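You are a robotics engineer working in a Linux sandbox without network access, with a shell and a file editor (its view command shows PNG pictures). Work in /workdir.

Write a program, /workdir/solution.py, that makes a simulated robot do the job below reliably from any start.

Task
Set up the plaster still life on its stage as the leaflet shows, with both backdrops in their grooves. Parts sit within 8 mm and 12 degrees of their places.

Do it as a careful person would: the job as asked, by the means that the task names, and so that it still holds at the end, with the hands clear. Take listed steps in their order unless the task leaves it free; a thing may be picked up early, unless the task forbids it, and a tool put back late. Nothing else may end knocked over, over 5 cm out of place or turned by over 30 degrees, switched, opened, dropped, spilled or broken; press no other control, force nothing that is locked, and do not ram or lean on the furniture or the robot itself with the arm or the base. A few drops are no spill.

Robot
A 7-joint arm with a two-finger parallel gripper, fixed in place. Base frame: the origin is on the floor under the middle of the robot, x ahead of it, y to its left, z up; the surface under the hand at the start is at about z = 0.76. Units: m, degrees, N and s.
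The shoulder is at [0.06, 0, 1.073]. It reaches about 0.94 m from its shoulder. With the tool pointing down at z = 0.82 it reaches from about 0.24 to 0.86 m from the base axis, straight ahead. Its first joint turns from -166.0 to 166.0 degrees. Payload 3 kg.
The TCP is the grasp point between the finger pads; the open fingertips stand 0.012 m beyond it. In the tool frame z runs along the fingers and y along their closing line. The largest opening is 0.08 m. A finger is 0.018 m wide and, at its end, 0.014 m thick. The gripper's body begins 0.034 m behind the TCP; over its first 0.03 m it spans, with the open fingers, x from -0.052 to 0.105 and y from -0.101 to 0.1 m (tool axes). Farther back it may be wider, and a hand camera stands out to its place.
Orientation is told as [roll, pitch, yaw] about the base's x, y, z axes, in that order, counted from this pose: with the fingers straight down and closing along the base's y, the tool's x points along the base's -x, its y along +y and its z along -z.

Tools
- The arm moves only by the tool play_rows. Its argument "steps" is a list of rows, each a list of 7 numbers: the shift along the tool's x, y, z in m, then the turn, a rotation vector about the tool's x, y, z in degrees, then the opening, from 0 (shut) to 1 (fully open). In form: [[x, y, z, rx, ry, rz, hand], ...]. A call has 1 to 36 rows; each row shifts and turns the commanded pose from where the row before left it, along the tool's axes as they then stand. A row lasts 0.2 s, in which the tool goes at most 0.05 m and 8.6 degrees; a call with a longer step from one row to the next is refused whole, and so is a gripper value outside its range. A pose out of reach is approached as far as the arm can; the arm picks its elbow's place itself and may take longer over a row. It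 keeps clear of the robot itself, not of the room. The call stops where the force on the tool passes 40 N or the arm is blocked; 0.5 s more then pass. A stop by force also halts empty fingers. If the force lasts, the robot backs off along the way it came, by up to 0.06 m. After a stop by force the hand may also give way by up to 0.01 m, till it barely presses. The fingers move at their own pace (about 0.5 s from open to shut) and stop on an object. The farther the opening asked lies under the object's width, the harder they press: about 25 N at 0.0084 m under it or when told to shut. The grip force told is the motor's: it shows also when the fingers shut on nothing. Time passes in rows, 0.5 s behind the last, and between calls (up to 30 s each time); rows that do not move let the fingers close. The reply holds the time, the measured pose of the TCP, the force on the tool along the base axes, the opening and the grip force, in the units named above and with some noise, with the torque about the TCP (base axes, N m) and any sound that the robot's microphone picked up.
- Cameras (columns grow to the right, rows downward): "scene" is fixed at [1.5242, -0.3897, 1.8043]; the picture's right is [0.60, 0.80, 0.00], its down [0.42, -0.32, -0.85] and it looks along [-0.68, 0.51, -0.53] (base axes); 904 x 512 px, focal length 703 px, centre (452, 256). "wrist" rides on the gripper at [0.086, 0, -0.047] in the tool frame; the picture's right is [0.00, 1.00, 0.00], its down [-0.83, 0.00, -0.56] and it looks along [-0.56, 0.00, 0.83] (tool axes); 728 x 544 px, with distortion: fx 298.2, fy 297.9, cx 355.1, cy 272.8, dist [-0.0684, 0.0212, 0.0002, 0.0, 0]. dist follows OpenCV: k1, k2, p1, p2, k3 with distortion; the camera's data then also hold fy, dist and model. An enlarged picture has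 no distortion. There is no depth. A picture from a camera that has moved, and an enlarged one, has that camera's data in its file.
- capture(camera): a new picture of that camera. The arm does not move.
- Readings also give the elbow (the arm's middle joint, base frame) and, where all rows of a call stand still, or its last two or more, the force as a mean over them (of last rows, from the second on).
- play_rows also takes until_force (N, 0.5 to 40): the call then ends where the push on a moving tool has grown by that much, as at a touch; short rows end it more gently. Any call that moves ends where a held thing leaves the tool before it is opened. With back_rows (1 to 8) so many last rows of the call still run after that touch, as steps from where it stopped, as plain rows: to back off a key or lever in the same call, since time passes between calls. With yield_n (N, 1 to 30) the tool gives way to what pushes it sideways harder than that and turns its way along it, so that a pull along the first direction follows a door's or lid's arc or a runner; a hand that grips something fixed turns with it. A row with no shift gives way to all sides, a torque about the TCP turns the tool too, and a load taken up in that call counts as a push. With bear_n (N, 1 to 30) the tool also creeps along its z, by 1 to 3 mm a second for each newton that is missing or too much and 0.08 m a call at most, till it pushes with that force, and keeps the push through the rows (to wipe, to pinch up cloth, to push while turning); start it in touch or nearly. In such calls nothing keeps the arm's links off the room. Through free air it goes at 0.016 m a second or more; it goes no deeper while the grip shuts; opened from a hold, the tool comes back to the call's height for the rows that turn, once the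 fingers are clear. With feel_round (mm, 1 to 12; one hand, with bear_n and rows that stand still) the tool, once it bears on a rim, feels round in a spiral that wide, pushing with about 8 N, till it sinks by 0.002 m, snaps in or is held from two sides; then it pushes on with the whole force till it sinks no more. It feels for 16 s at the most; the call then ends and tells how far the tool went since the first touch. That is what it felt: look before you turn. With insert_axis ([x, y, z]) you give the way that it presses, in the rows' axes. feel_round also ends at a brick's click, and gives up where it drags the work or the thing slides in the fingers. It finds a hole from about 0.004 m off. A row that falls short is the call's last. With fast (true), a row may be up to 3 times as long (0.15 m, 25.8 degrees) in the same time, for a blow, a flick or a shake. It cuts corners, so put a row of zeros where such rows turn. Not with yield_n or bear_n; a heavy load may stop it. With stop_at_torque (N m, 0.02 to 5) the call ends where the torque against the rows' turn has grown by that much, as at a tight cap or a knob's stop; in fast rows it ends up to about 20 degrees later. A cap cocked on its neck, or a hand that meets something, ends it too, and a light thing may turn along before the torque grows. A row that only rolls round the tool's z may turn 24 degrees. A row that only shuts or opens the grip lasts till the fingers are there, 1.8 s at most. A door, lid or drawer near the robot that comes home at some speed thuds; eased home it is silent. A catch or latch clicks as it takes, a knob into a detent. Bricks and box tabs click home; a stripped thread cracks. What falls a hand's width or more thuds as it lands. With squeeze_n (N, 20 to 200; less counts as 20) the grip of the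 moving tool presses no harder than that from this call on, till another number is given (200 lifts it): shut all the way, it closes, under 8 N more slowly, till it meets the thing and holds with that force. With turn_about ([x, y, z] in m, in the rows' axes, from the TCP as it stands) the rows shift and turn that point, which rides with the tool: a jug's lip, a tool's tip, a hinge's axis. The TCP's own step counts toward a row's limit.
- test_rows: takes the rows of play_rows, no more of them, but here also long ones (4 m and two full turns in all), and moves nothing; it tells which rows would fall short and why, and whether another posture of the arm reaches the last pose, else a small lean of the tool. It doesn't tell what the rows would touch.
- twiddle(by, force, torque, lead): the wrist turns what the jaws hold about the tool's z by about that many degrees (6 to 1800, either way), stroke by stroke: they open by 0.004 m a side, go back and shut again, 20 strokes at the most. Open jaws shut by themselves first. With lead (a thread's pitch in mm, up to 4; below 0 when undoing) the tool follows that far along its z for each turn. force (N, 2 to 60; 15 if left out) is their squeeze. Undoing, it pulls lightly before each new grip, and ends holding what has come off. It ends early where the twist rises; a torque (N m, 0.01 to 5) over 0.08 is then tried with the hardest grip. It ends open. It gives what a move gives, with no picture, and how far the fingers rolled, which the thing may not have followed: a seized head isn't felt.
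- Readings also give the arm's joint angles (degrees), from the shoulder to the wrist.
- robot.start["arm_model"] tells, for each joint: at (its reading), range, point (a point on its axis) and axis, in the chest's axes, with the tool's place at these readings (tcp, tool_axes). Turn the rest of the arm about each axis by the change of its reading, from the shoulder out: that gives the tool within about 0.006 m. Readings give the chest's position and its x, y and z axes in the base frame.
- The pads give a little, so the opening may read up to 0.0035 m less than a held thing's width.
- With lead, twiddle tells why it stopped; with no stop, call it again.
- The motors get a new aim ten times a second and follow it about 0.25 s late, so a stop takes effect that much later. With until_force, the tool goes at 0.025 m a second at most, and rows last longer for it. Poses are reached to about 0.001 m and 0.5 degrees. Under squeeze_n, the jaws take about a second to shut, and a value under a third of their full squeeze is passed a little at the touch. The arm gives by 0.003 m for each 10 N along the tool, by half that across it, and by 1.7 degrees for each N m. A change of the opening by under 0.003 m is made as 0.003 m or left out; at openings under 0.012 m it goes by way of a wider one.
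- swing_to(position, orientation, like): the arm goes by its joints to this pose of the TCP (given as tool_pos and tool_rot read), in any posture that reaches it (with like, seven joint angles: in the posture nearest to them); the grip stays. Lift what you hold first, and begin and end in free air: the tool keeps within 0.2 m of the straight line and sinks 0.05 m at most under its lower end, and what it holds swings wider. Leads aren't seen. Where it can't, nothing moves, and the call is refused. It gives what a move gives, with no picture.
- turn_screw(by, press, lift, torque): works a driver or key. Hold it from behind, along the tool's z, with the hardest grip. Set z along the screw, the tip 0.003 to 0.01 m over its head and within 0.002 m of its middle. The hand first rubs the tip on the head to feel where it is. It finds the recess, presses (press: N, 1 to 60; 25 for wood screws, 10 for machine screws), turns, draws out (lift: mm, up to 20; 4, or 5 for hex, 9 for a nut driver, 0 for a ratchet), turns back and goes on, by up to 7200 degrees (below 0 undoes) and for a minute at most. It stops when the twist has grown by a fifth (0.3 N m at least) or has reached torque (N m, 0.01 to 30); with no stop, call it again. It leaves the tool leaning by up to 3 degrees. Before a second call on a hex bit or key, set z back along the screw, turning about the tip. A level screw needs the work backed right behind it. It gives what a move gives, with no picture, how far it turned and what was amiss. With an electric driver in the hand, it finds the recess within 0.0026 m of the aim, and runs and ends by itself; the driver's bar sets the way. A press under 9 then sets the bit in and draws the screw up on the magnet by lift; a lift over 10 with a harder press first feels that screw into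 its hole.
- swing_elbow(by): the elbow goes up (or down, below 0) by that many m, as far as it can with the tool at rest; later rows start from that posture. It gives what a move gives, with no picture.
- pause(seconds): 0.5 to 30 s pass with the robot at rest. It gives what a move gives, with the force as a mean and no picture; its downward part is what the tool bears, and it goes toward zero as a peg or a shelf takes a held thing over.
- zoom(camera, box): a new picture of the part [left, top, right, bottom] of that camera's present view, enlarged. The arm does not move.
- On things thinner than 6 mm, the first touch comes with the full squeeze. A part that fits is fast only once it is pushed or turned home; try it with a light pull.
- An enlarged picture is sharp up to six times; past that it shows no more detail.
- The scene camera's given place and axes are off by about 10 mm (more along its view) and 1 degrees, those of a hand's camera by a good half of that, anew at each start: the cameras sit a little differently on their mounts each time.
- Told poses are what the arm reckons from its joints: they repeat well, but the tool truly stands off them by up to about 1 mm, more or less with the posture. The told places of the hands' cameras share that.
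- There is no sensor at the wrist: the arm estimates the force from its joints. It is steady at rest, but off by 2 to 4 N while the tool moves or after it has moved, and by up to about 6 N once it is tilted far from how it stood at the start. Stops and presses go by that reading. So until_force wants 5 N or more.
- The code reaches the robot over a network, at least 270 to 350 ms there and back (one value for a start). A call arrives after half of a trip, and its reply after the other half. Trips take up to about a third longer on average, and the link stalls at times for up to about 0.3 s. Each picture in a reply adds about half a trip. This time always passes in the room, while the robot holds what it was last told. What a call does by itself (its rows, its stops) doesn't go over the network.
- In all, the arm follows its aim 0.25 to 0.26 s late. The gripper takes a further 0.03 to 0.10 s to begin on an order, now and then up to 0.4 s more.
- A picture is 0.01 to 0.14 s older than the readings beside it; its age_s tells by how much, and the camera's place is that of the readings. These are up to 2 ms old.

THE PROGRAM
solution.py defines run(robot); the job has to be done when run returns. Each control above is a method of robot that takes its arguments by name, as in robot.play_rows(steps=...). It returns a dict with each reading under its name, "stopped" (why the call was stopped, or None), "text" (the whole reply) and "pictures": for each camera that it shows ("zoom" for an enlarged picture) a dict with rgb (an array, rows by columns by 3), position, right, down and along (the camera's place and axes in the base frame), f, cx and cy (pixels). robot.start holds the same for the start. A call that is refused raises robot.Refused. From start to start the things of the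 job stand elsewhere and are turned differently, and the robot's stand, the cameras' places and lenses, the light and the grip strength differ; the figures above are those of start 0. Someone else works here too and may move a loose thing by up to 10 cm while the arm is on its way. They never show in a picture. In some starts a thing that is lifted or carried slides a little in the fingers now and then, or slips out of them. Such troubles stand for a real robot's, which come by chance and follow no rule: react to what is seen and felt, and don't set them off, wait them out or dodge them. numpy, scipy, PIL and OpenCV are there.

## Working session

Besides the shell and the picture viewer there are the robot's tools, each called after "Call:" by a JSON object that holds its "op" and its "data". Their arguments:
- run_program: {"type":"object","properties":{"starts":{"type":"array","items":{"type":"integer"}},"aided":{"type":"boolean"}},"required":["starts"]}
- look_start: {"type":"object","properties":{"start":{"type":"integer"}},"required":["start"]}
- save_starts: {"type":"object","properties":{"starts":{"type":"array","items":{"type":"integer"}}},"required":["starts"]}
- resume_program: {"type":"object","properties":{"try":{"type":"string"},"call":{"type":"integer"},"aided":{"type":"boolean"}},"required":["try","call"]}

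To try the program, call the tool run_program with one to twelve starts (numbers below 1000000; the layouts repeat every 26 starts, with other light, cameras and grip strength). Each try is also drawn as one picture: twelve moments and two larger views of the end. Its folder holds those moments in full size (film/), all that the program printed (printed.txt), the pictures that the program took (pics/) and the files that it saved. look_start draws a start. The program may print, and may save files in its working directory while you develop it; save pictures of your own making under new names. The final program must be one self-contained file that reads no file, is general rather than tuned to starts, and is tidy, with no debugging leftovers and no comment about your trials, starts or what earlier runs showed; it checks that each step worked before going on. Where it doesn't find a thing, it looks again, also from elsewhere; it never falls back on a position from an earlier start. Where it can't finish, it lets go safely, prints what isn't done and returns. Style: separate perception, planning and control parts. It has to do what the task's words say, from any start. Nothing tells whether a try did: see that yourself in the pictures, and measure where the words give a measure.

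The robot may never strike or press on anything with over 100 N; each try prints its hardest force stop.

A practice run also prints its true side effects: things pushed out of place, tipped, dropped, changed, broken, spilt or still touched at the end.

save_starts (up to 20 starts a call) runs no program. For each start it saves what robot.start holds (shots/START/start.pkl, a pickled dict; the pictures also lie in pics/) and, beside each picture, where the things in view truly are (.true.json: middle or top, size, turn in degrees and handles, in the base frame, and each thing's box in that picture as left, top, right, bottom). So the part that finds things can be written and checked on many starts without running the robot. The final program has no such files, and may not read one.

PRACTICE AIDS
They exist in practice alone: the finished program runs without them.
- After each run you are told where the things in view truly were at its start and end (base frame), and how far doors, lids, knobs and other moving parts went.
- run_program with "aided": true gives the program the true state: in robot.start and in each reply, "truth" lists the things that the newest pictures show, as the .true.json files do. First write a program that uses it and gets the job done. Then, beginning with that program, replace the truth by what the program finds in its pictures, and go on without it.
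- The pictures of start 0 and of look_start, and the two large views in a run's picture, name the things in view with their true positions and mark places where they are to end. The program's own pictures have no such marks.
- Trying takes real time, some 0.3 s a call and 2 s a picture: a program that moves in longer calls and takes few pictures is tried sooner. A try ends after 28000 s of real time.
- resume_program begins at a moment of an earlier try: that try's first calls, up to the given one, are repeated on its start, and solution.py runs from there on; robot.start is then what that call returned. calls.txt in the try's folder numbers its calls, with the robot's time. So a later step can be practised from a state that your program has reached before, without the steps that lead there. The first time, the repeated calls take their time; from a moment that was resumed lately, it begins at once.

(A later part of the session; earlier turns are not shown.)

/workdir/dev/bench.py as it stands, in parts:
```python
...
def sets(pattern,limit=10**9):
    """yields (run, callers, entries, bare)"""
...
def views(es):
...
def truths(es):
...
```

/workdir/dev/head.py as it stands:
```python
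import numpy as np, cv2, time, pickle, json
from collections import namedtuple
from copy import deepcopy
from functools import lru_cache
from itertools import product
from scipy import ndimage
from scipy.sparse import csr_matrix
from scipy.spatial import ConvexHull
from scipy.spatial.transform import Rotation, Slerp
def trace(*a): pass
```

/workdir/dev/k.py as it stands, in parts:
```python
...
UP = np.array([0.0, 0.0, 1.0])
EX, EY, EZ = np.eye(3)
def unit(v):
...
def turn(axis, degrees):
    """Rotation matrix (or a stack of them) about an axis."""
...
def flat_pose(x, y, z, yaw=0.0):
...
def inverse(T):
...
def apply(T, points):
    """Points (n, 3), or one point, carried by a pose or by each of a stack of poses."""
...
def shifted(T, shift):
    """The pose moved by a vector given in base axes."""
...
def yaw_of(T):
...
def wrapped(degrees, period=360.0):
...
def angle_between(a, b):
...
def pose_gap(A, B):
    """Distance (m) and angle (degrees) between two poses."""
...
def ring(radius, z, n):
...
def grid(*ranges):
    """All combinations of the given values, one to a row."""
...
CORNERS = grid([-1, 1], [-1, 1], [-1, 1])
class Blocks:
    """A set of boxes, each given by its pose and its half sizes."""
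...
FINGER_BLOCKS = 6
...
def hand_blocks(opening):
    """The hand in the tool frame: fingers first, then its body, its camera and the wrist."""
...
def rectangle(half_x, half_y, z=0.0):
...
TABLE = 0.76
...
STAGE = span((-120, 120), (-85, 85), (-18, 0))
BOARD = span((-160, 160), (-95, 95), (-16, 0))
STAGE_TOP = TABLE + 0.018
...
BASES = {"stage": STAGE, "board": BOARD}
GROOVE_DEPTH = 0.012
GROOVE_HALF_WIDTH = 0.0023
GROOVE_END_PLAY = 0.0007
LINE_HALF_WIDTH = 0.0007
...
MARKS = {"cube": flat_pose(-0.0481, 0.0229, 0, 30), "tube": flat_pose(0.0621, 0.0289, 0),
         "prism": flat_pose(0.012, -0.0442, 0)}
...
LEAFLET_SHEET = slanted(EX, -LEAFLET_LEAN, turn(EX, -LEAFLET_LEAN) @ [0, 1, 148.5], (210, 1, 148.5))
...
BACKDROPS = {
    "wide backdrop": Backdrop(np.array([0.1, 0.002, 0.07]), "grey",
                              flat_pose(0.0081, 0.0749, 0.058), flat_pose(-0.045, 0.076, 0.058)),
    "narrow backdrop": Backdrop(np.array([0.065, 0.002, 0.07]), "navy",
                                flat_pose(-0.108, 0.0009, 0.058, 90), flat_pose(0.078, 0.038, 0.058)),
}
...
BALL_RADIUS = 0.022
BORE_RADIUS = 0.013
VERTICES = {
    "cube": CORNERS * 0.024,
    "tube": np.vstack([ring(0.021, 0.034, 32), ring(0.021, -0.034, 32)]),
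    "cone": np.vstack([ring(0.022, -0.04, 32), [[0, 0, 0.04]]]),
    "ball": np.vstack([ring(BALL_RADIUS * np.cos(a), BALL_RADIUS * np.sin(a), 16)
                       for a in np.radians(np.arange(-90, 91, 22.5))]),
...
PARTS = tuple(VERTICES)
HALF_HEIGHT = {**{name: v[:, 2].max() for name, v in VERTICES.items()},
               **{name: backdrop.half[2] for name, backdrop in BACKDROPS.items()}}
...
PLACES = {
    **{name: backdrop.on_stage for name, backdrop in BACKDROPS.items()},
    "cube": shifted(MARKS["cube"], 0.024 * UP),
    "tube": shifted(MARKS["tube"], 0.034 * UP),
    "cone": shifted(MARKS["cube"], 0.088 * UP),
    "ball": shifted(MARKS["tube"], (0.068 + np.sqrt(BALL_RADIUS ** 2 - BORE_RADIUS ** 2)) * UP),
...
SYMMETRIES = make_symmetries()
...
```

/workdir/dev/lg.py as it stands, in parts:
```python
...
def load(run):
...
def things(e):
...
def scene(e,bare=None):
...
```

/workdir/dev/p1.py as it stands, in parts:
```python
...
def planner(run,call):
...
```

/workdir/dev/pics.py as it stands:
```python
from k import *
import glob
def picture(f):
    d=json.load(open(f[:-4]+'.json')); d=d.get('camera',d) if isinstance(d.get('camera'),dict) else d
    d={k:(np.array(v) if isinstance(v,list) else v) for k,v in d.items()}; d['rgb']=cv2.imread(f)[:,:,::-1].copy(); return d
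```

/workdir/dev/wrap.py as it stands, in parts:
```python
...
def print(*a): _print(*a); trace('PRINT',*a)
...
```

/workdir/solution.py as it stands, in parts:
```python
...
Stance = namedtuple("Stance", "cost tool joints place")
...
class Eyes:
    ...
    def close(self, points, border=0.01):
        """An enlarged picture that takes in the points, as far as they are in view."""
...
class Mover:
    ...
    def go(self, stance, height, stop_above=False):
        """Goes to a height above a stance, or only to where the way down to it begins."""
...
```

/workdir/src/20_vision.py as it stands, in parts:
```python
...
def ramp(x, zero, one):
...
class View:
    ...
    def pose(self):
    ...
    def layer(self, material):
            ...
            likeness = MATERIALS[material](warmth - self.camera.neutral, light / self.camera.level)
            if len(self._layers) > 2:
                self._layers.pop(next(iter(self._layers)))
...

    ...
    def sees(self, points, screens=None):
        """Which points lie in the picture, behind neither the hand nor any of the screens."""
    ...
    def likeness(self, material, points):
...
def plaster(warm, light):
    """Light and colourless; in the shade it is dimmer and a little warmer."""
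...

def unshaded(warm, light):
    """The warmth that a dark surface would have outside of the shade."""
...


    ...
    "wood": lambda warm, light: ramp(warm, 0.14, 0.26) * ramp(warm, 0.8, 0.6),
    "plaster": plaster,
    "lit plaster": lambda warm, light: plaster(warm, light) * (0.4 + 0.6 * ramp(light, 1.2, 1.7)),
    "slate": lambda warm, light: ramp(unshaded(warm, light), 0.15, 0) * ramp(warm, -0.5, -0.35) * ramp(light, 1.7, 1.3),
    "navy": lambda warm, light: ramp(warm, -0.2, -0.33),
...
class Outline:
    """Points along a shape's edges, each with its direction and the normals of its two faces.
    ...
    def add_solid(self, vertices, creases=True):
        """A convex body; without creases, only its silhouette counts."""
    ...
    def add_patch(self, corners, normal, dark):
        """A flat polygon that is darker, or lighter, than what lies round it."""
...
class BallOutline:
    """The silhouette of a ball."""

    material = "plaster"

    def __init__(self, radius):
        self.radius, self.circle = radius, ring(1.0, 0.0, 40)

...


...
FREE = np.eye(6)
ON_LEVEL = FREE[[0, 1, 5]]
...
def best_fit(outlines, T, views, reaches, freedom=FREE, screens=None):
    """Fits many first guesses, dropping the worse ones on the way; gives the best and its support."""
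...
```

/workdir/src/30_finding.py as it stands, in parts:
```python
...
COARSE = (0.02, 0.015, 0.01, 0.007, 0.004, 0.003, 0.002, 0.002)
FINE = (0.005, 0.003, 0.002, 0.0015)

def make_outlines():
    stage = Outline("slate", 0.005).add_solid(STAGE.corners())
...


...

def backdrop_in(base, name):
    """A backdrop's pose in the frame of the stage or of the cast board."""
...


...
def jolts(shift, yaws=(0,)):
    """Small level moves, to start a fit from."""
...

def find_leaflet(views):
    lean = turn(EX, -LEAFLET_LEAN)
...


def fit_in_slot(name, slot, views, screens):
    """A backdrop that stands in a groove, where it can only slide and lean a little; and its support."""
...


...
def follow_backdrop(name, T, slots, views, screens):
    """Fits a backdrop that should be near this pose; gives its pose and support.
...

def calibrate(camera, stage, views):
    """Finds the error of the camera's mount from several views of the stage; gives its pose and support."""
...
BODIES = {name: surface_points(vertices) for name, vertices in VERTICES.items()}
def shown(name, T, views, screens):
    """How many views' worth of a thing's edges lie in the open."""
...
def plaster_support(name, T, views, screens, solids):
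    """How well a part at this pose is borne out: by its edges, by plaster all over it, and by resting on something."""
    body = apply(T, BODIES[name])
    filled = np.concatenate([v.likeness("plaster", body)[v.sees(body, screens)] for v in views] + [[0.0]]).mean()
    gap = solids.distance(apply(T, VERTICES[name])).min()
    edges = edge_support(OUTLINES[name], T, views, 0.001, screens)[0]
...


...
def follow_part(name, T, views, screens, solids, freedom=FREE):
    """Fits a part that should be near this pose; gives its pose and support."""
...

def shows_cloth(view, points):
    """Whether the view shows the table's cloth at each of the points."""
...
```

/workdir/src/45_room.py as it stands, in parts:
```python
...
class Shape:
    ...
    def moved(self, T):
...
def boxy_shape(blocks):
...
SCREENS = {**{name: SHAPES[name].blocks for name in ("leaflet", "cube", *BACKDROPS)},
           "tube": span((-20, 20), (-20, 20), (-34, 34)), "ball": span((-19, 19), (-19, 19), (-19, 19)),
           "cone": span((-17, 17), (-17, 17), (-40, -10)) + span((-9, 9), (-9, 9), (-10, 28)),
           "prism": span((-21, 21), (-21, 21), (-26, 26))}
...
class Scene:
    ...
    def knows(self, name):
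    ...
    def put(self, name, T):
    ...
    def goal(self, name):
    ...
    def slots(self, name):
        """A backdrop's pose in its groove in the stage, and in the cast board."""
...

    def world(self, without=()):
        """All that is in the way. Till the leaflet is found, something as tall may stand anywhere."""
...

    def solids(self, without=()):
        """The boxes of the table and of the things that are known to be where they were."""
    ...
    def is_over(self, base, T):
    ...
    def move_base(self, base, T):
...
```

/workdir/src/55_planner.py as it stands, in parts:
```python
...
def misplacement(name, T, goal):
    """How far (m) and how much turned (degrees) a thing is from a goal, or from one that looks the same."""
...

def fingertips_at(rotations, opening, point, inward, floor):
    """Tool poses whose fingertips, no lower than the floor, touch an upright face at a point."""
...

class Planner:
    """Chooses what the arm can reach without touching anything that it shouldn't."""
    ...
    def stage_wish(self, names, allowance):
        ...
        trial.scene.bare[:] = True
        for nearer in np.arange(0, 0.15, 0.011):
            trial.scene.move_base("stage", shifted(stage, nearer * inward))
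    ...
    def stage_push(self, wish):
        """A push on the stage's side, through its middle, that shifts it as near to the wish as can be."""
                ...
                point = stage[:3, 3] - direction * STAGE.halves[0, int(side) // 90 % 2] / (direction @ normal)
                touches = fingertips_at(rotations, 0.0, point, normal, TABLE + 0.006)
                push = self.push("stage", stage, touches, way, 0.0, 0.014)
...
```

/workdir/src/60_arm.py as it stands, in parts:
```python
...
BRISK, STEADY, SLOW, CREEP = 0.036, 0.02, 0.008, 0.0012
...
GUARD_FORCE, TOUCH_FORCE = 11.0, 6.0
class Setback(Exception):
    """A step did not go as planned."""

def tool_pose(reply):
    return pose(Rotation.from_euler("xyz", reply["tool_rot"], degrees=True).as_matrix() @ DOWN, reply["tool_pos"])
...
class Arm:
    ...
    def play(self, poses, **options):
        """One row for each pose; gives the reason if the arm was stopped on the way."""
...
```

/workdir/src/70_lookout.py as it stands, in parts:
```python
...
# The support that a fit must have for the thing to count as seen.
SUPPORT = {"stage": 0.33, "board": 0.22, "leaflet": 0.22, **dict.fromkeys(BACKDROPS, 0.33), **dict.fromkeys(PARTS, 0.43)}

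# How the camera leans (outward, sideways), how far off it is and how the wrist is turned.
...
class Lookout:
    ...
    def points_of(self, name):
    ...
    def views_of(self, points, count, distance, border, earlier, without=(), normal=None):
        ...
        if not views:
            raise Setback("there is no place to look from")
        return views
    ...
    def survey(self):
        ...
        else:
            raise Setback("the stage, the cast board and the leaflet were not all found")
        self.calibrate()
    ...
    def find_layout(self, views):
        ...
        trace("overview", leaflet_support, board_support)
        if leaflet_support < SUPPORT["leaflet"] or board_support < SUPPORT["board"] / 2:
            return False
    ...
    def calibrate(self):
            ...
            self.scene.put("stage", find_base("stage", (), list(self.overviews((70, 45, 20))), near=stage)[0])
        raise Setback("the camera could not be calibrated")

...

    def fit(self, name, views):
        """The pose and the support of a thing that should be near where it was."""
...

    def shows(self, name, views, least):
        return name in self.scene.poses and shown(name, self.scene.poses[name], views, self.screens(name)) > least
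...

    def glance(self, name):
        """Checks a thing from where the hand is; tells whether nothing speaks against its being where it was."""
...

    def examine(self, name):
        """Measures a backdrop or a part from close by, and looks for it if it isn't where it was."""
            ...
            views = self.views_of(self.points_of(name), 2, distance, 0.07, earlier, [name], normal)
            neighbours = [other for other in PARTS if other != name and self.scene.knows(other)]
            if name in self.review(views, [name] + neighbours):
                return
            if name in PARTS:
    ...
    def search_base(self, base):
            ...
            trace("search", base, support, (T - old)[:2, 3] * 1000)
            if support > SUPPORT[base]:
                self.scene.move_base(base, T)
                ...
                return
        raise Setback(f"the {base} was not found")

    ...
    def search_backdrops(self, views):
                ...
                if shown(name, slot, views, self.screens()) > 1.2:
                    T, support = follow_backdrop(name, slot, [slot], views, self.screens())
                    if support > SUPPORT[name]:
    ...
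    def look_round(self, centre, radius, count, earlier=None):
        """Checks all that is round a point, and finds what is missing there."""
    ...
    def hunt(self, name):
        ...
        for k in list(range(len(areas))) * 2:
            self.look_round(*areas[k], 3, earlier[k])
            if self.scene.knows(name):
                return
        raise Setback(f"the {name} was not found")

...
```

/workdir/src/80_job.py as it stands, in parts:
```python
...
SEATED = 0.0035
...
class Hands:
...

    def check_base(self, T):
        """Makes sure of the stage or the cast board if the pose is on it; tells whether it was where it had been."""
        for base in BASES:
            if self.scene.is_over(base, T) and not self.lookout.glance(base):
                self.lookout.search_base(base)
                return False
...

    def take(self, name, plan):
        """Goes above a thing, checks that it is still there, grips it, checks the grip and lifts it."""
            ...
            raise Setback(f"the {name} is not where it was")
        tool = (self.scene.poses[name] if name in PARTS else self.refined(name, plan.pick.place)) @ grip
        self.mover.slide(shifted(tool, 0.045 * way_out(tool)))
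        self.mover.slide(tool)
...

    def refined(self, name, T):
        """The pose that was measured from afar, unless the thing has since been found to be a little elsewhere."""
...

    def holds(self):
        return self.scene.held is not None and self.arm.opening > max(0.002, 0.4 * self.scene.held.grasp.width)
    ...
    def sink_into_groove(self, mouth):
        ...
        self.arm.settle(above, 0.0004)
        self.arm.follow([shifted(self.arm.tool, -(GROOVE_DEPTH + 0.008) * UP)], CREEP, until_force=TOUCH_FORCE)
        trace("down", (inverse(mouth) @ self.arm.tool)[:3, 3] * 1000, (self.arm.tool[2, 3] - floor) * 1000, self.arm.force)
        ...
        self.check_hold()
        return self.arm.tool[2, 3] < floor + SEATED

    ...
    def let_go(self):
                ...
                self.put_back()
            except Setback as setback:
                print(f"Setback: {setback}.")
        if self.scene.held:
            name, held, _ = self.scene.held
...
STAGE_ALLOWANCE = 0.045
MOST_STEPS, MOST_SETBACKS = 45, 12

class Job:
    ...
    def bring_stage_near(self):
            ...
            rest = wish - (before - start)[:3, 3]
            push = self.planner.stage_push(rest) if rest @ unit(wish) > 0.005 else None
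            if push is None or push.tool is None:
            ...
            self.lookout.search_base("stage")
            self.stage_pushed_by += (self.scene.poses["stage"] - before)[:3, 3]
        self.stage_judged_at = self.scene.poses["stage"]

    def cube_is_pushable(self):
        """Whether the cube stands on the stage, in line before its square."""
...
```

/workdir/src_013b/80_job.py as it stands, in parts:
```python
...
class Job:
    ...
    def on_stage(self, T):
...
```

```bash
cd /workdir; cp -r src src_014; python - <<'E'
import re
def sub(f,a,b,n=1):
    s=open('src/'+f).read(); assert s.count(a)>=1,(f,a); open('src/'+f,'w').write(s.replace(a,b) if n==0 else s.replace(a,b,n))
def cut(f,a,b,new):
    s=open('src/'+f).read(); i=s.index(a); j=s.index(b,i); open('src/'+f,'w').write(s[:i]+new+s[j:])

sub('20_vision.py','''def unshaded(''','''def shaded_plaster(warm, light):
    """Between the backdrops, plaster may be as dim as they are."""
    return np.maximum(plaster(warm, light), 0.7 * ramp(warm, 0.4, 0.28) * ramp(warm, -0.3, -0.2) * ramp(light, 0.3, 0.5))


def unshaded(''')
sub('20_vision.py','''    "plaster": plaster,
''','''    "plaster": plaster,
    "shaded plaster": shaded_plaster,
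''')
sub('20_vision.py','''    material = "plaster"

    def __init__(self, radius):
        self.radius, self.circle = radius, ring(1.0, 0.0, 40)''','''    def __init__(self, material, radius):
        self.material, self.radius, self.circle = material, radius, ring(1.0, 0.0, 40)''')
sub('20_vision.py','len(self._layers) > 2','len(self._layers) > 3')

cut('30_finding.py','def make_outlines():','def backdrop_in(','''def stage_outline():
    outline = Outline("slate", 0.005).add_solid(STAGE.corners())
    for backdrop in BACKDROPS.values():
        slot = rectangle(backdrop.half[0] + GROOVE_END_PLAY, GROOVE_HALF_WIDTH, -backdrop.on_stage[2, 3])
        outline.add_patch(apply(backdrop.on_stage, slot), UP, dark=True)
    for out in (LINE_HALF_WIDTH, -LINE_HALF_WIDTH):
        for name, corners in (("cube", rectangle(0.0259 + out, 0.0259 + out)), ("tube", ring(0.023 + out, 0, 36)),
                              ("prism", ring(0.0261 + out / np.cos(np.pi / 6), 0, 6))):
            outline.add_patch(apply(MARKS[name], corners), UP, dark=out < 0)
    return outline


def part_outline(name, material):
    if name == "ball":
        return BallOutline(material, BALL_RADIUS)
    outline = Outline(material, 0.006 if name in ("cube", "prism") else 0.009).add_solid(VERTICES[name])
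    for z in (1, -1) if name == "tube" else ():
        outline.add_patch(ring(BORE_RADIUS, z * HALF_HEIGHT[name], 20), z * UP, dark=True)
    return outline


OUTLINES = {
    "stage": [stage_outline()],
    "board": [Outline("wood", 0.01).add_solid(BOARD.corners())],
    "leaflet": [Outline("paper", 0.01).add_solid(LEAFLET_SHEET.corners())],
    **{name: [Outline(backdrop.material, 0.006).add_solid(CORNERS * backdrop.half, creases=False)]
       for name, backdrop in BACKDROPS.items()},
    **{name: [part_outline(name, "plaster")] for name in PARTS},
}
SHADED_OUTLINES = {name: [part_outline(name, "shaded plaster")] for name in PARTS}


''')
sub('30_finding.py','''def find_leaflet(''','''def follow_base(base, T, views, screens):
    """Fits the stage or the cast board near this pose. A fit farther off has to be clearly better, and good."""
    near, near_support = best_fit(OUTLINES[base], T, views, FINE[1:] + (0.001,), ON_LEVEL, screens)
    far, far_support = best_fit(OUTLINES[base], T @ jolts(0.005), views, COARSE[3:] + (0.001,), ON_LEVEL, screens)
    if pose_gap(near, far)[0] < 0.002 or far_support < 1.25 * near_support:
        return near, max(near_support, far_support if pose_gap(near, far)[0] < 0.002 else 0.0)
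    return far, far_support * (far_support > 0.5)


def find_leaflet(''')
cut('30_finding.py','def fit_in_slot(','def calibrate(','''def fill(material, points, views, screens):
    """The share of the points in the open that show the material."""
    return np.concatenate([v.likeness(material, points)[v.sees(points, screens)] for v in views] + [[0.0]]).mean()


def face_points(name):
    return grid(np.linspace(-0.9, 0.9, 9), [0], np.linspace(-0.7, 0.9, 7)) * BACKDROPS[name].half


def fit_in_slot(name, slot, views, screens):
    """A backdrop that stands at a groove: seated in it, or with one end or both still up; and its support.

    It is given upright and in line with the groove, however it leans in the groove's play."""
    cocked = np.degrees(GROOVE_DEPTH / (2 * BACKDROPS[name].half[0]))
    seats = slot @ pose(turn(EY, [0, cocked, -cocked, 0]), np.outer([0, 0.5, 0.5, 1], GROOVE_DEPTH * UP))
    leans = pose(turn(EX, [-2, 0, 2]), np.outer([1, 0, -1], 0.002 * EY))
    freedom = np.vstack([ON_LEVEL, np.append(np.zeros(3), slot[:3, 0])])
    fits = [best_fit(OUTLINES[name], seat @ leans, views, (0.007,) + FINE + (0.0015,), freedom, screens)
            for seat in seats]
    k = np.argmax([bias * support for bias, (_, support) in zip((1.35, 1, 1, 1), fits)])
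    T, support = fits[k]
    filled = fill(BACKDROPS[name].material, apply(T, face_points(name)), views, screens)
    trace("seat", name, np.array([s for _, s in fits]), (inverse(slot) @ T)[:3, 3] * 1000, filled)
    return seats[k], support * ramp(filled, 0.45, 0.75) * ramp(pose_gap(T, seats[k])[0], 0.018, 0.012)


''')
sub('30_finding.py','''    body = apply(T, BODIES[name])
    filled = np.concatenate([v.likeness("plaster", body)[v.sees(body, screens)] for v in views] + [[0.0]]).mean()
''','''    filled = fill("plaster", apply(T, BODIES[name]), views, screens)
''')
sub('30_finding.py','''def shows_cloth(''','''def follow_staged_part(name, T, views, screens):
    """Fits a part that should stand upright on the stage near this pose, maybe in deep shade."""
    T, edges = best_fit(SHADED_OUTLINES[name], T @ jolts(0.006), views, COARSE[3:] + (0.0015,), ON_LEVEL, screens)
    return T, edges * ramp(fill("plaster", apply(T, BODIES[name]), views, screens), 0.15, 0.35)


def shows_cloth(''')

sub('45_room.py','''    def world(self, without=()):''','''    def slot_of(self, name):
        """The groove that a backdrop stands at, or None."""
        return next((slot for slot in self.slots(name) if pose_gap(slot, self.poses[name])[0] < 0.02), None)

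    def staged(self, name):
        """The pose, squared up, of a part that stands upright on the stage or on the part meant for it; or None."""
        alike = self.poses[name] @ SYMMETRIES[name]
        T = alike[np.argmax(alike[:, 2, 2])]
        for z in (self.goal(name)[2, 3], STAGE_TOP + HALF_HEIGHT[name]):
            if self.is_over("stage", T) and angle_between(T[:3, 2], UP) < 12 and abs(T[2, 3] - z) < 0.01:
                return flat_pose(T[0, 3], T[1, 3], z, yaw_of(T))
        return None

    def world(self, without=()):''')

cut('55_planner.py','def fingertips_at(','class Planner','''def fingertips_at(rotations, opening, point, inward, floor, top=np.inf):
    """Tool poses whose fingertips, no lower than the floor, touch at a point an upright face that ends at the top."""
    tips = apply(pose(rotations), boxy_shape(hand_blocks(opening)[[0, FINGER_BLOCKS // 2]]).points)
    rise = floor - tips[..., 2].min(1, keepdims=True)
    depth = np.where(tips[..., 2] + rise < top, tips @ inward, -1.0)
    leading = (depth > depth.max(1, keepdims=True) - 0.001)[..., None]
    position = point - (tips * leading).sum(1) / leading.sum(1)
    return pose(rotations, np.hstack([position[:, :2], rise]))


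''')
sub('55_planner.py','fingertips_at(rotations, 0.0, point, normal, TABLE + 0.006)','fingertips_at(rotations, 0.0, point + 0.003 * direction, normal, TABLE + 0.006, STAGE_TOP - 0.002)')
sub('55_planner.py','for nearer in np.arange(0, 0.15, 0.011):','for nearer in np.append(0, np.arange(0.022, 0.15, 0.011)):')

sub('60_arm.py','''def tool_pose(''','''class NoView(Setback):
    """The camera can't be brought to see a place."""


class Impasse(Exception):
    """The job can't be finished."""


def tool_pose(''')
sub('70_lookout.py','raise Setback("there is no place to look from")','raise NoView("there is no place to look from")')
sub('70_lookout.py','''SUPPORT = {"stage": 0.33, "board": 0.22, "leaflet": 0.22, **dict.fromkeys(BACKDROPS, 0.33), **dict.fromkeys(PARTS, 0.43)}
''','''SUPPORT = {"stage": 0.33, "board": 0.22, "leaflet": 0.22, **dict.fromkeys(BACKDROPS, 0.35), **dict.fromkeys(PARTS, 0.43)}
STAGED_SUPPORT = {"cube": 0.3, "cone": 0.31, "tube": 0.4, "ball": 0.42, "prism": 0.42}
''')
cut('70_lookout.py','    def fit(self','    def shows(','''    def fit_in_slot(self, name, slot, views):
        bases = sum((BASES[base].moved(self.scene.poses[base]) for base in BASES), Blocks())
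        return fit_in_slot(name, slot, views, self.screens(name) + bases)

    def fit(self, name, views):
        """The pose of a thing that should be near where it was, and its support as a share of what it needs."""
        T, screens, needed = self.scene.poses[name], self.screens(name), SUPPORT[name]
        if name in BASES:
            T, support = follow_base(name, T, views, screens)
        elif name in BACKDROPS:
            slot = self.scene.slot_of(name)
            T, support = (T, 0.0) if slot is None else self.fit_in_slot(name, slot, views)
        elif self.scene.staged(name) is not None:
            T, support = follow_staged_part(name, self.scene.staged(name), views, screens)
            needed = STAGED_SUPPORT[name]
        else:
            freedom = FREE if len(views) > 1 else ON_LEVEL
            T, support = follow_part(name, T, views, screens, self.scene.solids([name]), freedom)
        return T, support / needed

    def follow(self, name, views, least=1.0):
        """Measures a thing anew; tells whether it is there, and else puts its place in doubt."""
        T, share = self.fit(name, views)
        old = self.scene.poses[name]
        trace("follow", name, len(views), share, (T - old)[:3, 3] * 1000, misplacement(name, T, old)[1] if name in PLACES else pose_gap(T, old)[1])
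        if share < least:
            self.scene.doubted.add(name)
        elif name in BASES:
            self.scene.move_base(name, T)
        else:
            self.scene.put(name, T)
        return self.scene.knows(name)

''')
sub('70_lookout.py','''            neighbours = [other for other in PARTS if other != name and self.scene.knows(other)]
''','''            neighbours = [other for other in PARTS
                          if other != name and self.scene.knows(other) and self.scene.staged(other) is None]
''')
sub('70_lookout.py','''                    T, support = follow_backdrop(name, slot, [slot], views, self.screens())''','''                    T, support = self.fit_in_slot(name, slot, views)''')
sub('70_lookout.py','''            self.look_round(*areas[k], 3, earlier[k])
''','''            with suppress(NoView):
                self.look_round(*areas[k], 3, earlier[k])
''')
sub('70_lookout.py','raise Setback(f"the {name} was not found")','raise Impasse(f"the {name} was not found")')
sub('70_lookout.py','raise Setback(f"the {base} was not found")','raise Impasse(f"the {base} was not found")')
sub('70_lookout.py','raise Setback("the stage, the cast','raise Impasse("the stage, the cast')
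sub('70_lookout.py','raise Setback("the camera could','raise Impasse("the camera could')

sub('80_job.py','''        tool = (self.scene.poses[name] if name in PARTS else self.refined(name, plan.pick.place)) @ grip
''','''        alike = self.scene.poses[name] @ SYMMETRIES[name]
        tool = alike[np.argmin(pose_gap(alike, plan.pick.place)[1])] @ grip
''')
cut('80_job.py','    def refined(','    def holds(','')
sub('80_job.py','''        self.arm.follow([shifted(self.arm.tool, -(GROOVE_DEPTH + 0.008) * UP)], CREEP, until_force=TOUCH_FORCE)''','''        self.arm.follow([shifted(self.arm.tool, -(GROOVE_DEPTH + 0.009) * UP)], CREEP, until_force=TOUCH_FORCE)''')
sub('80_job.py','return self.arm.tool[2, 3] < floor + SEATED','return abs(self.arm.tool[2, 3] - floor) < SEATED')
sub('80_job.py','''            push = self.planner.stage_push(rest) if rest @ unit(wish) > 0.005 else None''','''            push = self.planner.stage_push(rest) if rest @ unit(wish) > 0.006 else None''')
sub('80_job.py','''            self.stage_pushed_by += (self.scene.poses["stage"] - before)[:3, 3]
''','''            self.stage_pushed_by += (self.scene.poses["stage"] - before)[:3, 3]
            if pose_gap(self.scene.poses["stage"], before)[0] < 0.002:
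                break
''')
sub('80_job.py','''    except Setback as setback:
        print(f"Gave up: {setback}.")
''','''    except (Setback, Impasse) as reason:
        print(f"Gave up: {reason}.")
        with suppress(Setback, Impasse):
            job.hands.let_go()
''')
sub('80_job.py','MOST_STEPS, MOST_SETBACKS = 45, 12','MOST_STEPS, MOST_SETBACKS = 30, 6')
E
sed -i 's/^from copy import deepcopy/from contextlib import suppress\nfrom copy import deepcopy/' dev/head.py; sh dev/x.sh wrap.py; cd dev; cat > b_base2.py <<'E'
from bench import *
import sys
R=[]; rng=np.random.default_rng(0)
for pat in sys.argv[1:]:
  for run,who,es,b in sets(pat,300):
    if 'board' not in es[0]['poses'] or 'calibrate' in who or 'overviews' in who: continue
    s=scene(es[0],b); s.doubted=set(); th=truths(es); vs=None
    for n in BASES:
        if n not in th or th[n]['tilt']>0: continue
        c=np.array(th[n]['centre']); T=s.poses[n]
        if np.linalg.norm((c-T[:3,3])[:2])>0.012: continue
        vs=vs or views(es); sc=s.screens([n])
        if s.held: sc=sc+SCREENS[s.held.name].moved(es[0]['tool']@s.held.pose)
        sh=shown(n,T,vs,sc)
        if sh<(0.9 if len(vs)>1 else 0.3): continue
        for d in (0.002,0.008,0.03):
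            T0=T.copy(); a=rng.uniform(0,7); T0[:2,3]=c[:2]+d*np.array([np.cos(a),np.sin(a)])
            F,sup=follow_base(n,T0,vs,sc)
            err=np.linalg.norm((c-F[:3,3])[:2])*1e3; ok=sup>SUPPORT[n]*(1 if len(vs)>1 else .7)
            R.append((n,len(vs)>1,d,ok,err))
            if ok and err>4.5: print(run,es[-1]['call'],n,who[:2],len(vs),d,'sh %.1f sup %.2f err %.1f'%(sh,sup,err))
for n in BASES:
  for m in (0,1):
    for d in (0.002,0.008,0.03):
      a=np.array([r[3:] for r in R if r[:3]==(n,m,d)],float); print(n,m,d,len(a),'accepted',int(a[:,0].sum()),'wrong',int((a[:,0]*(a[:,1]>4.5)).sum()))
E
time python b_base2.py 013 014 > base2.txt; tail -12 base2.txt; head -50 base2.txt
```

```text
stage 0 0.002 161 accepted 161 wrong 0
stage 0 0.008 161 accepted 159 wrong 0
stage 0 0.03 161 accepted 12 wrong 12
stage 1 0.002 115 accepted 115 wrong 0
stage 1 0.008 115 accepted 107 wrong 0
stage 1 0.03 115 accepted 1 wrong 1
board 0 0.002 32 accepted 32 wrong 1
board 0 0.008 32 accepted 29 wrong 3
board 0 0.03 32 accepted 12 wrong 12
board 1 0.002 107 accepted 107 wrong 0
board 1 0.008 107 accepted 88 wrong 3
board 1 0.03 107 accepted 14 wrong 14
013_start0 23 board ('views_of', 'examine_board') 4 0.03 sh 3.5 sup 0.29 err 28.8
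013_start0 27 board ('views_of', 'examine_board') 2 0.03 sh 1.4 sup 0.25 err 28.9
013_start0 75 board ('views_of', 'examine_board') 2 0.03 sh 1.4 sup 0.25 err 29.2
013_start1 26 stage ('check_stage', 'bring_stage_near') 1 0.03 sh 0.3 sup 0.31 err 29.8
013_start1 181 board ('check_part', 'set_part') 1 0.002 sh 0.3 sup 0.52 err 6.8
013_start1 225 stage ('views_of', 'examine_part') 2 0.03 sh 1.0 sup 0.34 err 30.0
013_start11 51 board ('views_of', 'examine_board') 2 0.03 sh 1.8 sup 0.40 err 31.3
013_start11 156 board ('views_of', 'hunt_part') 4 0.03 sh 3.7 sup 0.27 err 29.7
013_start11 176 board ('views_of', 'hunt_part') 4 0.03 sh 3.7 sup 0.30 err 31.3
013_start15 23 board ('views_of', 'examine_board') 4 0.03 sh 3.3 sup 0.29 err 27.8
013_start18 68 stage ('check_stage', 'carry_to') 1 0.03 sh 0.4 sup 0.55 err 25.0
013_start18 94 stage ('check_stage', 'carry_to') 1 0.03 sh 0.3 sup 0.58 err 24.7
013_start18 109 board ('check_part', 'set_part') 1 0.03 sh 0.4 sup 0.34 err 24.1
013_start2 23 board ('views_of', 'examine_board') 4 0.03 sh 3.4 sup 0.25 err 30.0
013_start2 121 board ('views_of', 'hunt_part') 4 0.03 sh 3.8 sup 0.34 err 28.7
013_start21 171 board ('views_of', 'examine_part') 2 0.03 sh 1.0 sup 0.62 err 18.5
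013_start21 188 stage ('check_stage', 'carry_to') 1 0.03 sh 0.4 sup 0.33 err 31.0
013_start3 179 stage ('check_stage', 'carry_to') 1 0.03 sh 0.5 sup 0.29 err 30.0
013_start5 37 stage ('check_stage', 'bring_stage_near') 1 0.03 sh 0.4 sup 0.31 err 27.8
013_start5 47 stage ('check_stage', 'bring_stage_near') 1 0.03 sh 0.3 sup 0.23 err 29.0
013_start5 68 board ('views_of', 'examine_board') 2 0.03 sh 1.3 sup 0.25 err 29.5
013_start5 78 stage ('check_stage', 'carry_to') 1 0.03 sh 0.7 sup 0.25 err 30.6
013_start5 101 stage ('check_stage', 'carry_to') 1 0.03 sh 0.5 sup 0.24 err 30.3
013_start5 174 board ('check_held', 'carry_to') 1 0.03 sh 0.3 sup 0.30 err 30.2
013_start5 181 board ('check_held', 'carry_to') 1 0.03 sh 0.3 sup 0.27 err 29.1
013_start5 188 board ('check_held', 'carry_to') 1 0.03 sh 0.3 sup 0.29 err 29.8
013_start5 204 board ('views_of', 'examine_part') 2 0.008 sh 1.0 sup 0.40 err 5.3
013_start5 223 board ('check_part', 'set_part') 1 0.008 sh 0.5 sup 0.53 err 5.4
013_start6 27 board ('views_of', 'examine_board') 2 0.03 sh 1.5 sup 0.38 err 28.9
013_start6 39 board ('check_stage', 'carry_to') 1 0.008 sh 0.3 sup 0.59 err 4.7
013_start6 39 board ('check_stage', 'carry_to') 1 0.03 sh 0.3 sup 0.61 err 36.5
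013_start6 75 board ('views_of', 'examine_part') 2 0.008 sh 1.2 sup 0.58 err 5.8
013_start6 84 board ('views_of', 'examine_part') 2 0.008 sh 1.2 sup 0.65 err 5.6
013_start6 114 board ('check_stage', 'push_cube') 1 0.03 sh 0.5 sup 0.29 err 28.5
013_start6 138 board ('check_held', 'carry_to') 1 0.03 sh 0.3 sup 0.37 err 31.0
013_start7 50 board ('views_of', 'examine_board') 2 0.03 sh 1.5 sup 0.44 err 30.2
013_start7 125 stage ('check_stage', 'carry_to') 1 0.03 sh 0.4 sup 0.24 err 30.5
013_start7 171 board ('views_of', 'hunt_part') 4 0.03 sh 3.6 sup 0.24 err 29.1
014_start0 62 stage ('glance', 'check_base') 1 0.03 sh 0.4 sup 0.26 err 28.0
014_start0 86 board ('glance', 'check_base') 1 0.03 sh 0.4 sup 0.56 err 33.1
014_start0 149 stage ('glance', 'check_base') 1 0.03 sh 0.4 sup 0.25 err 30.5
014_start0 187 board ('glance', 'check_base') 1 0.03 sh 0.4 sup 0.31 err 33.1
014_start14 31 board ('glance', 'check_base') 1 0.03 sh 0.5 sup 0.52 err 23.9
014_start3 103 board ('glance', 'check_base') 1 0.03 sh 0.5 sup 0.54 err 23.9
014_start3 105 board ('glance', 'check_base') 1 0.008 sh 0.4 sup 0.50 err 7.8
014_start3 212 board ('glance', 'take') 1 0.03 sh 0.4 sup 0.56 err 19.3
stage 0 0.002 161 accepted 161 wrong 0
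stage 0 0.008 161 accepted 159 wrong 0
stage 0 0.03 161 accepted 12 wrong 12
stage 1 0.002 115 accepted 115 wrong 0
real	4m55.042s
user	4m49.098s
sys	0m5.727s
```

```bash
cd /workdir/dev; cat > q4.py <<'E'
from lg import *
import sys
for d in sorted(sum([glob.glob(f'/workdir/runs/{p}*') for p in sys.argv[1:]],[])):
    run=os.path.basename(d)
    try: L,b=pickle.load(open(d+'/log.pkl','rb'))
    except Exception as x: continue
    last={}; held=set()
    for e in L:
        if not e.get('truth'): continue
        for n,t in things(e).items():
            c=np.array(t['centre'])
            if n in last:
                c0,y0,call0,who0=last[n]
                est=e['poses'].get(n)
                if np.linalg.norm(c-c0)>0.012 and est is not None and np.linalg.norm(est[:2,3]-c0[:2])<0.008 and np.linalg.norm(est[:2,3]-c[:2])>0.01 and abs(c[2]-c0[2])<.01:
                    print(run,n,call0,e['call'],((c-c0)*1e3).round(),'yaw',wrapped(t['yaw']-y0),e['who'][1:4])
            last[n]=(c,t['yaw'],e['call'],e['who'])
E
python q4.py 007 008 009 01
```

```text
Traceback (most recent call last):
  File "/workdir/dev/q4.py", line 17, in <module>
    last[n]=(c,t['yaw'],e['call'],e['who'])
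               ~^^^^^^^
KeyError: 'yaw'
```

```bash
cd /workdir/dev; sed -i "s/t\['yaw'\]/t.get('yaw',0)/g" q4.py; python q4.py 007 008 009 01 2>&1 | cut -c1-150 | head -50
```

```text
013_start1 stage 26 31 [ 12. -41.   0.] yaw -1.0 ['views_of', 'search_stage', 'bring_stage_near']
013_start18 stage 27 32 [ 13. -36.   0.] yaw 0.0 ['views_of', 'search_stage', 'bring_stage_near']
013_start18 stage 37 42 [-21.   1.   0.] yaw -1.0 ['views_of', 'search_stage', 'bring_stage_near']
013_start5 stage 27 32 [  4. -36.   0.] yaw -2.0 ['views_of', 'search_stage', 'bring_stage_near']
013_start5 stage 37 42 [-20.   5.   0.] yaw -1.0 ['views_of', 'search_stage', 'bring_stage_near']
013_start6 cube 75 78 [-60.  14.   0.] yaw 1.0 ['check_part', 'set_part', 'step']
013_start7 cube 74 77 [ 47. -31.   0.] yaw 4.0 ['check_part', 'set_part', 'step']
```

```bash
cd /workdir; cat > dev/ed.py <<'E'
def sub(f,a,b,n=1):
    s=open('/workdir/src/'+f).read(); assert s.count(a)>=1,(f,a); open('/workdir/src/'+f,'w').write(s.replace(a,b) if n==0 else s.replace(a,b,n))
def cut(f,a,b,new):
    s=open('/workdir/src/'+f).read(); i=s.index(a); j=s.index(b,i); open('/workdir/src/'+f,'w').write(s[:i]+new+s[j:])
E
cd dev; python - <<'E'
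from ed import *
cut('30_finding.py','def follow_base(','def find_leaflet(','''def follow_base(base, T, views, screens):
    """Fits the stage or the cast board near this pose. A fit farther off has to be clearly better, and good."""
    near, near_support = best_fit(OUTLINES[base], T, views, FINE + (0.001,), ON_LEVEL, screens)
    guesses = T @ np.concatenate([jolts(0.007), jolts(0.025)[1:]])
    far, far_support = best_fit(OUTLINES[base], guesses, views, COARSE[2:] + (0.001,), ON_LEVEL, screens)
    if far_support < 1.25 * near_support:
        return near, near_support
    return far, far_support * (far_support > 0.5) * (pose_gap(T, far)[0] < 0.015)


''')
sub('70_lookout.py','"stage": 0.33, "board": 0.22,','"stage": 0.34, "board": 0.33,')
sub('70_lookout.py','board_support < SUPPORT["board"] / 2','board_support < SUPPORT["board"] / 3')
sub('70_lookout.py','if support > SUPPORT[base]:','if support > 0.7 * SUPPORT[base]:')
cut('70_lookout.py','    def glance(','    def examine(','''    def confirm(self, name):
        """Checks a thing from where the hand is, and if in doubt from elsewhere; tells whether it is where it was.

        If so, the hand ends where it began."""
        before, arm = self.scene.poses[name], self.mover.arm
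        views, here = [self.eyes.close(self.points_of(name), 0.02)], Stance(0.0, arm.tool, arm.joints, None)
        least_shown, least_share = (0.3, 1.0) if name in BASES else (0.6, 0.75)
        if not self.shows(name, views, least_shown) or self.follow(name, views, least_share):
            return True
        (self.search_base if name in BASES else self.examine)(name)
        if pose_gap(before, self.scene.poses[name])[0] > 0.004:
            return False
        self.mover.go(here, 0.0)
        return True

''')
cut('80_job.py','    def check_base(','    def take(','''    def check_base(self, T):
        """Makes sure of the stage or the cast board if the pose is on it; tells whether it was where it had been."""
        return all(self.lookout.confirm(base) for base in BASES if self.scene.is_over(base, T))

''')
sub('80_job.py','self.lookout.glance(','self.lookout.confirm(',0)
E
grep -n "glance" ../src/*.py; cd ..; sh dev/x.sh wrap.py; python -m pyflakes solution.py 2>/dev/null | head
```

```text
(no output)
```

Call:
{"op": "run_program", "data": {"starts": [0,3,14], "aided": true}}

```text
start 0: the program ran to its end; ended at 792 s after 311 calls; force stops 0; side effects: none; picture: runs/015_start0/film.png
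truly, at the start (base frame, m): still-life stage middle [0.625, 0.501, 0.769], turned -75.0 degrees; wide backdrop middle [0.122, 0.567, 0.834], turned 6.0 degrees; narrow backdrop middle [0.248, 0.542, 0.834], turned 6.0 degrees; plaster cube middle [0.175, 0.434, 0.8], turned -19.0 degrees; plaster tube middle [0.017, 0.511, 0.81], turned 66.0 degrees; plaster cone middle [-0.044, 0.396, 0.771], turned 87.0 degrees; plaster ball middle [0.267, 0.448, 0.798], turned 104.0 degrees; plaster prism middle [0.139, 0.511, 0.802], turned -5.0 degrees; cast board middle [0.175, 0.496, 0.768], turned 6.0 degrees
truly, at the end (base frame, m): still-life stage middle [0.611, 0.494, 0.769], turned -75.0 degrees; wide backdrop middle [0.681, 0.505, 0.836], turned -75.0 degrees; narrow backdrop middle [0.582, 0.601, 0.836], turned 15.0 degrees; plaster cube middle [0.62, 0.545, 0.802], turned -135.0 degrees; plaster tube middle [0.656, 0.442, 0.812], turned -171.0 degrees; plaster cone middle [0.621, 0.545, 0.866], turned 146.0 degrees; plaster ball middle [0.656, 0.442, 0.864], turned 100.0 degrees; plaster prism middle [0.573, 0.47, 0.804], turned -14.0 degrees; plain ear cup middle [0.801, 0.73, 0.801], turned to 0.0 degrees (shut 0.0, open 95.0); folding headphones middle [0.788, 0.768, 0.784], turned 0.0 degrees; headphones power key middle [0.789, 0.802, 0.831], slid to -0.0 (shut 0.0, open 0.001); keyed ear cup middle [0.779, 0.822, 0.8], turned to 0.0 degrees (shut 0.0, open 95.0); eraser case lid middle [0.52, 0.847, 0.787], turned to -0.0 degrees (shut 0.0, open 120.0)
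truly, parts that move: eraser case lid turns from 0 (shut) to 120 (open) degrees: -0 at the start, -0 to -0 on the way, -0 at the end; plain ear cup turns from 0 (shut) to 95 (open) degrees: 0 at the start, 0 to 0 on the way, 0 at the end; sharpener crank turns from 0 (shut) to 360 (open) degrees: 0 at the start, 0 to 0 on the way, 0 at the end; keyed ear cup turns from 0 (shut) to 95 (open) degrees: 0 at the start, 0 to 0 on the way, 0 at the end; headphones power key slides from 0 (shut) to 1 (open) mm: -0 at the start, -0 to -0 on the way, -0 at the end
Setback: the cube is not where it was.
The still life is set up.

start 3: the program ran to its end; ended at 1086 s after 446 calls; force stops 0; side effects: none; picture: runs/015_start3/film.png
truly, at the start (base frame, m): still-life stage middle [0.517, 0.643, 0.769], turned 11.0 degrees; wide backdrop middle [0.123, 0.704, 0.834], turned -5.0 degrees; narrow backdrop middle [0.242, 0.656, 0.834], turned -5.0 degrees; plaster cube middle [0.117, 0.575, 0.8], turned -5.0 degrees; plaster tube middle [-0.044, 0.664, 0.78], turned -95.0 degrees; plaster cone middle [0.032, 0.55, 0.816], turned -129.0 degrees; plaster ball middle [0.384, 0.583, 0.782], turned -154.0 degrees; plaster prism middle [0.187, 0.543, 0.802], turned -125.0 degrees
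truly, at the end (base frame, m): still-life stage middle [0.517, 0.643, 0.769], turned 11.0 degrees; wide backdrop middle [0.511, 0.719, 0.836], turned 11.0 degrees; narrow backdrop middle [0.407, 0.622, 0.836], turned -79.0 degrees; plaster cube middle [0.467, 0.655, 0.802], turned 40.0 degrees; plaster tube middle [0.573, 0.683, 0.812], turned -179.0 degrees; plaster cone middle [0.105, 0.675, 0.816], turned -65.0 degrees; plaster ball middle [0.277, 0.566, 0.795], turned 86.0 degrees; plaster prism middle [0.187, 0.543, 0.802], turned -125.0 degrees; cast board middle [0.161, 0.624, 0.768], turned -5.0 degrees; still-life leaflet middle [0.268, 0.89, 0.893], turned 0.0 degrees; shavings tray middle [0.001, 0.9, 0.783], turned 0.0 degrees; sharpener crank middle [-0.087, 0.9, 0.811], turned to 0.0 degrees (shut 0.0, open 360.0)
truly, parts that move: eraser case lid turns from 0 (shut) to 120 (open) degrees: -0 at the start, -0 to -0 on the way, -0 at the end; sharpener crank turns from 0 (shut) to 360 (open) degrees: 0 at the start, 0 to 0 on the way, 0 at the end; plain ear cup turns from 0 (shut) to 95 (open) degrees: 0 at the start, 0 to 0 on the way, 0 at the end; keyed ear cup turns from 0 (shut) to 95 (open) degrees: 0 at the start, 0 to 0 on the way, 0 at the end
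Setback: the arm was stopped: stopped in row 9: the held thing left the tool; the commanded pose is now the measured one.
Setback: the place for the cone could not be made sure of.
Setback: the place for the cone could not be made sure of.
Setback: the place for the cone could not be made sure of.
Setback: the arm was stopped: stopped in row 15: the held thing left the tool; the commanded pose is now the measured one.
Setback: the place for the cone could not be made sure of.
Setback: the place for the cone could not be made sure of.
Setback: the place for the cone could not be made sure of.
Setback: the arm was stopped: stopped in row 25: the held thing left the tool; the commanded pose is now the measured one.
Setback: the place for the cone could not be made sure of.
Setback: the place for the cone could not be made sure of.
Not done: cone, ball, prism.

start 14: the program ran to its end; ended at 430 s after 132 calls; force stops 0; side effects: none; picture: runs/015_start14/film.png
truly, at the start (base frame, m): still-life stage middle [0.511, 0.542, 0.769], turned -177.0 degrees; wide backdrop middle [0.098, 0.606, 0.834], turned 2.0 degrees; narrow backdrop middle [0.222, 0.572, 0.834], turned 2.0 degrees; plaster cube middle [0.215, 0.444, 0.8], turned -94.0 degrees; plaster tube middle [0.123, 0.452, 0.81], turned 109.0 degrees; plaster cone middle [0.19, 0.514, 0.816], turned -168.0 degrees; plaster ball middle [0.259, 0.521, 0.798], turned 27.0 degrees; plaster prism middle [0.281, 0.624, 0.802], turned -120.0 degrees; cast board middle [0.145, 0.531, 0.768], turned 2.0 degrees
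truly, at the end (base frame, m): still-life stage middle [0.511, 0.542, 0.769], turned -177.0 degrees; wide backdrop middle [0.152, 0.576, 0.846], turned 2.0 degrees; narrow backdrop middle [0.222, 0.571, 0.834], turned 2.0 degrees; plaster cube middle [0.215, 0.444, 0.8], turned -94.0 degrees; plaster tube middle [0.123, 0.452, 0.81], turned 109.0 degrees; plaster cone middle [0.19, 0.514, 0.816], turned -168.0 degrees; plaster ball middle [0.259, 0.521, 0.798], turned 27.0 degrees; plaster prism middle [0.281, 0.624, 0.802], turned -120.0 degrees
truly, parts that move: sharpener crank turns from 0 (shut) to 360 (open) degrees: 0 at the start, 0 to 0 on the way, 0 at the end; eraser case lid turns from 0 (shut) to 120 (open) degrees: -0 at the start, -0 to -0 on the way, -0 at the end; plain ear cup turns from 0 (shut) to 95 (open) degrees: 0 at the start, 0 to 0 on the way, 0 at the end; keyed ear cup turns from 0 (shut) to 95 (open) degrees: 0 at the start, 0 to 0 on the way, 0 at the end; headphones power key slides from 0 (shut) to 1 (open) mm: -0 at the start, -0 to -0 on the way, -0 at the end
Setback: the arm was stopped: stopped in row 16: the held thing left the tool; the commanded pose is now the measured one.
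Gave up: the wide backdrop was not found.
Not done: wide backdrop, narrow backdrop, cube, tube, cone, ball, prism.
```

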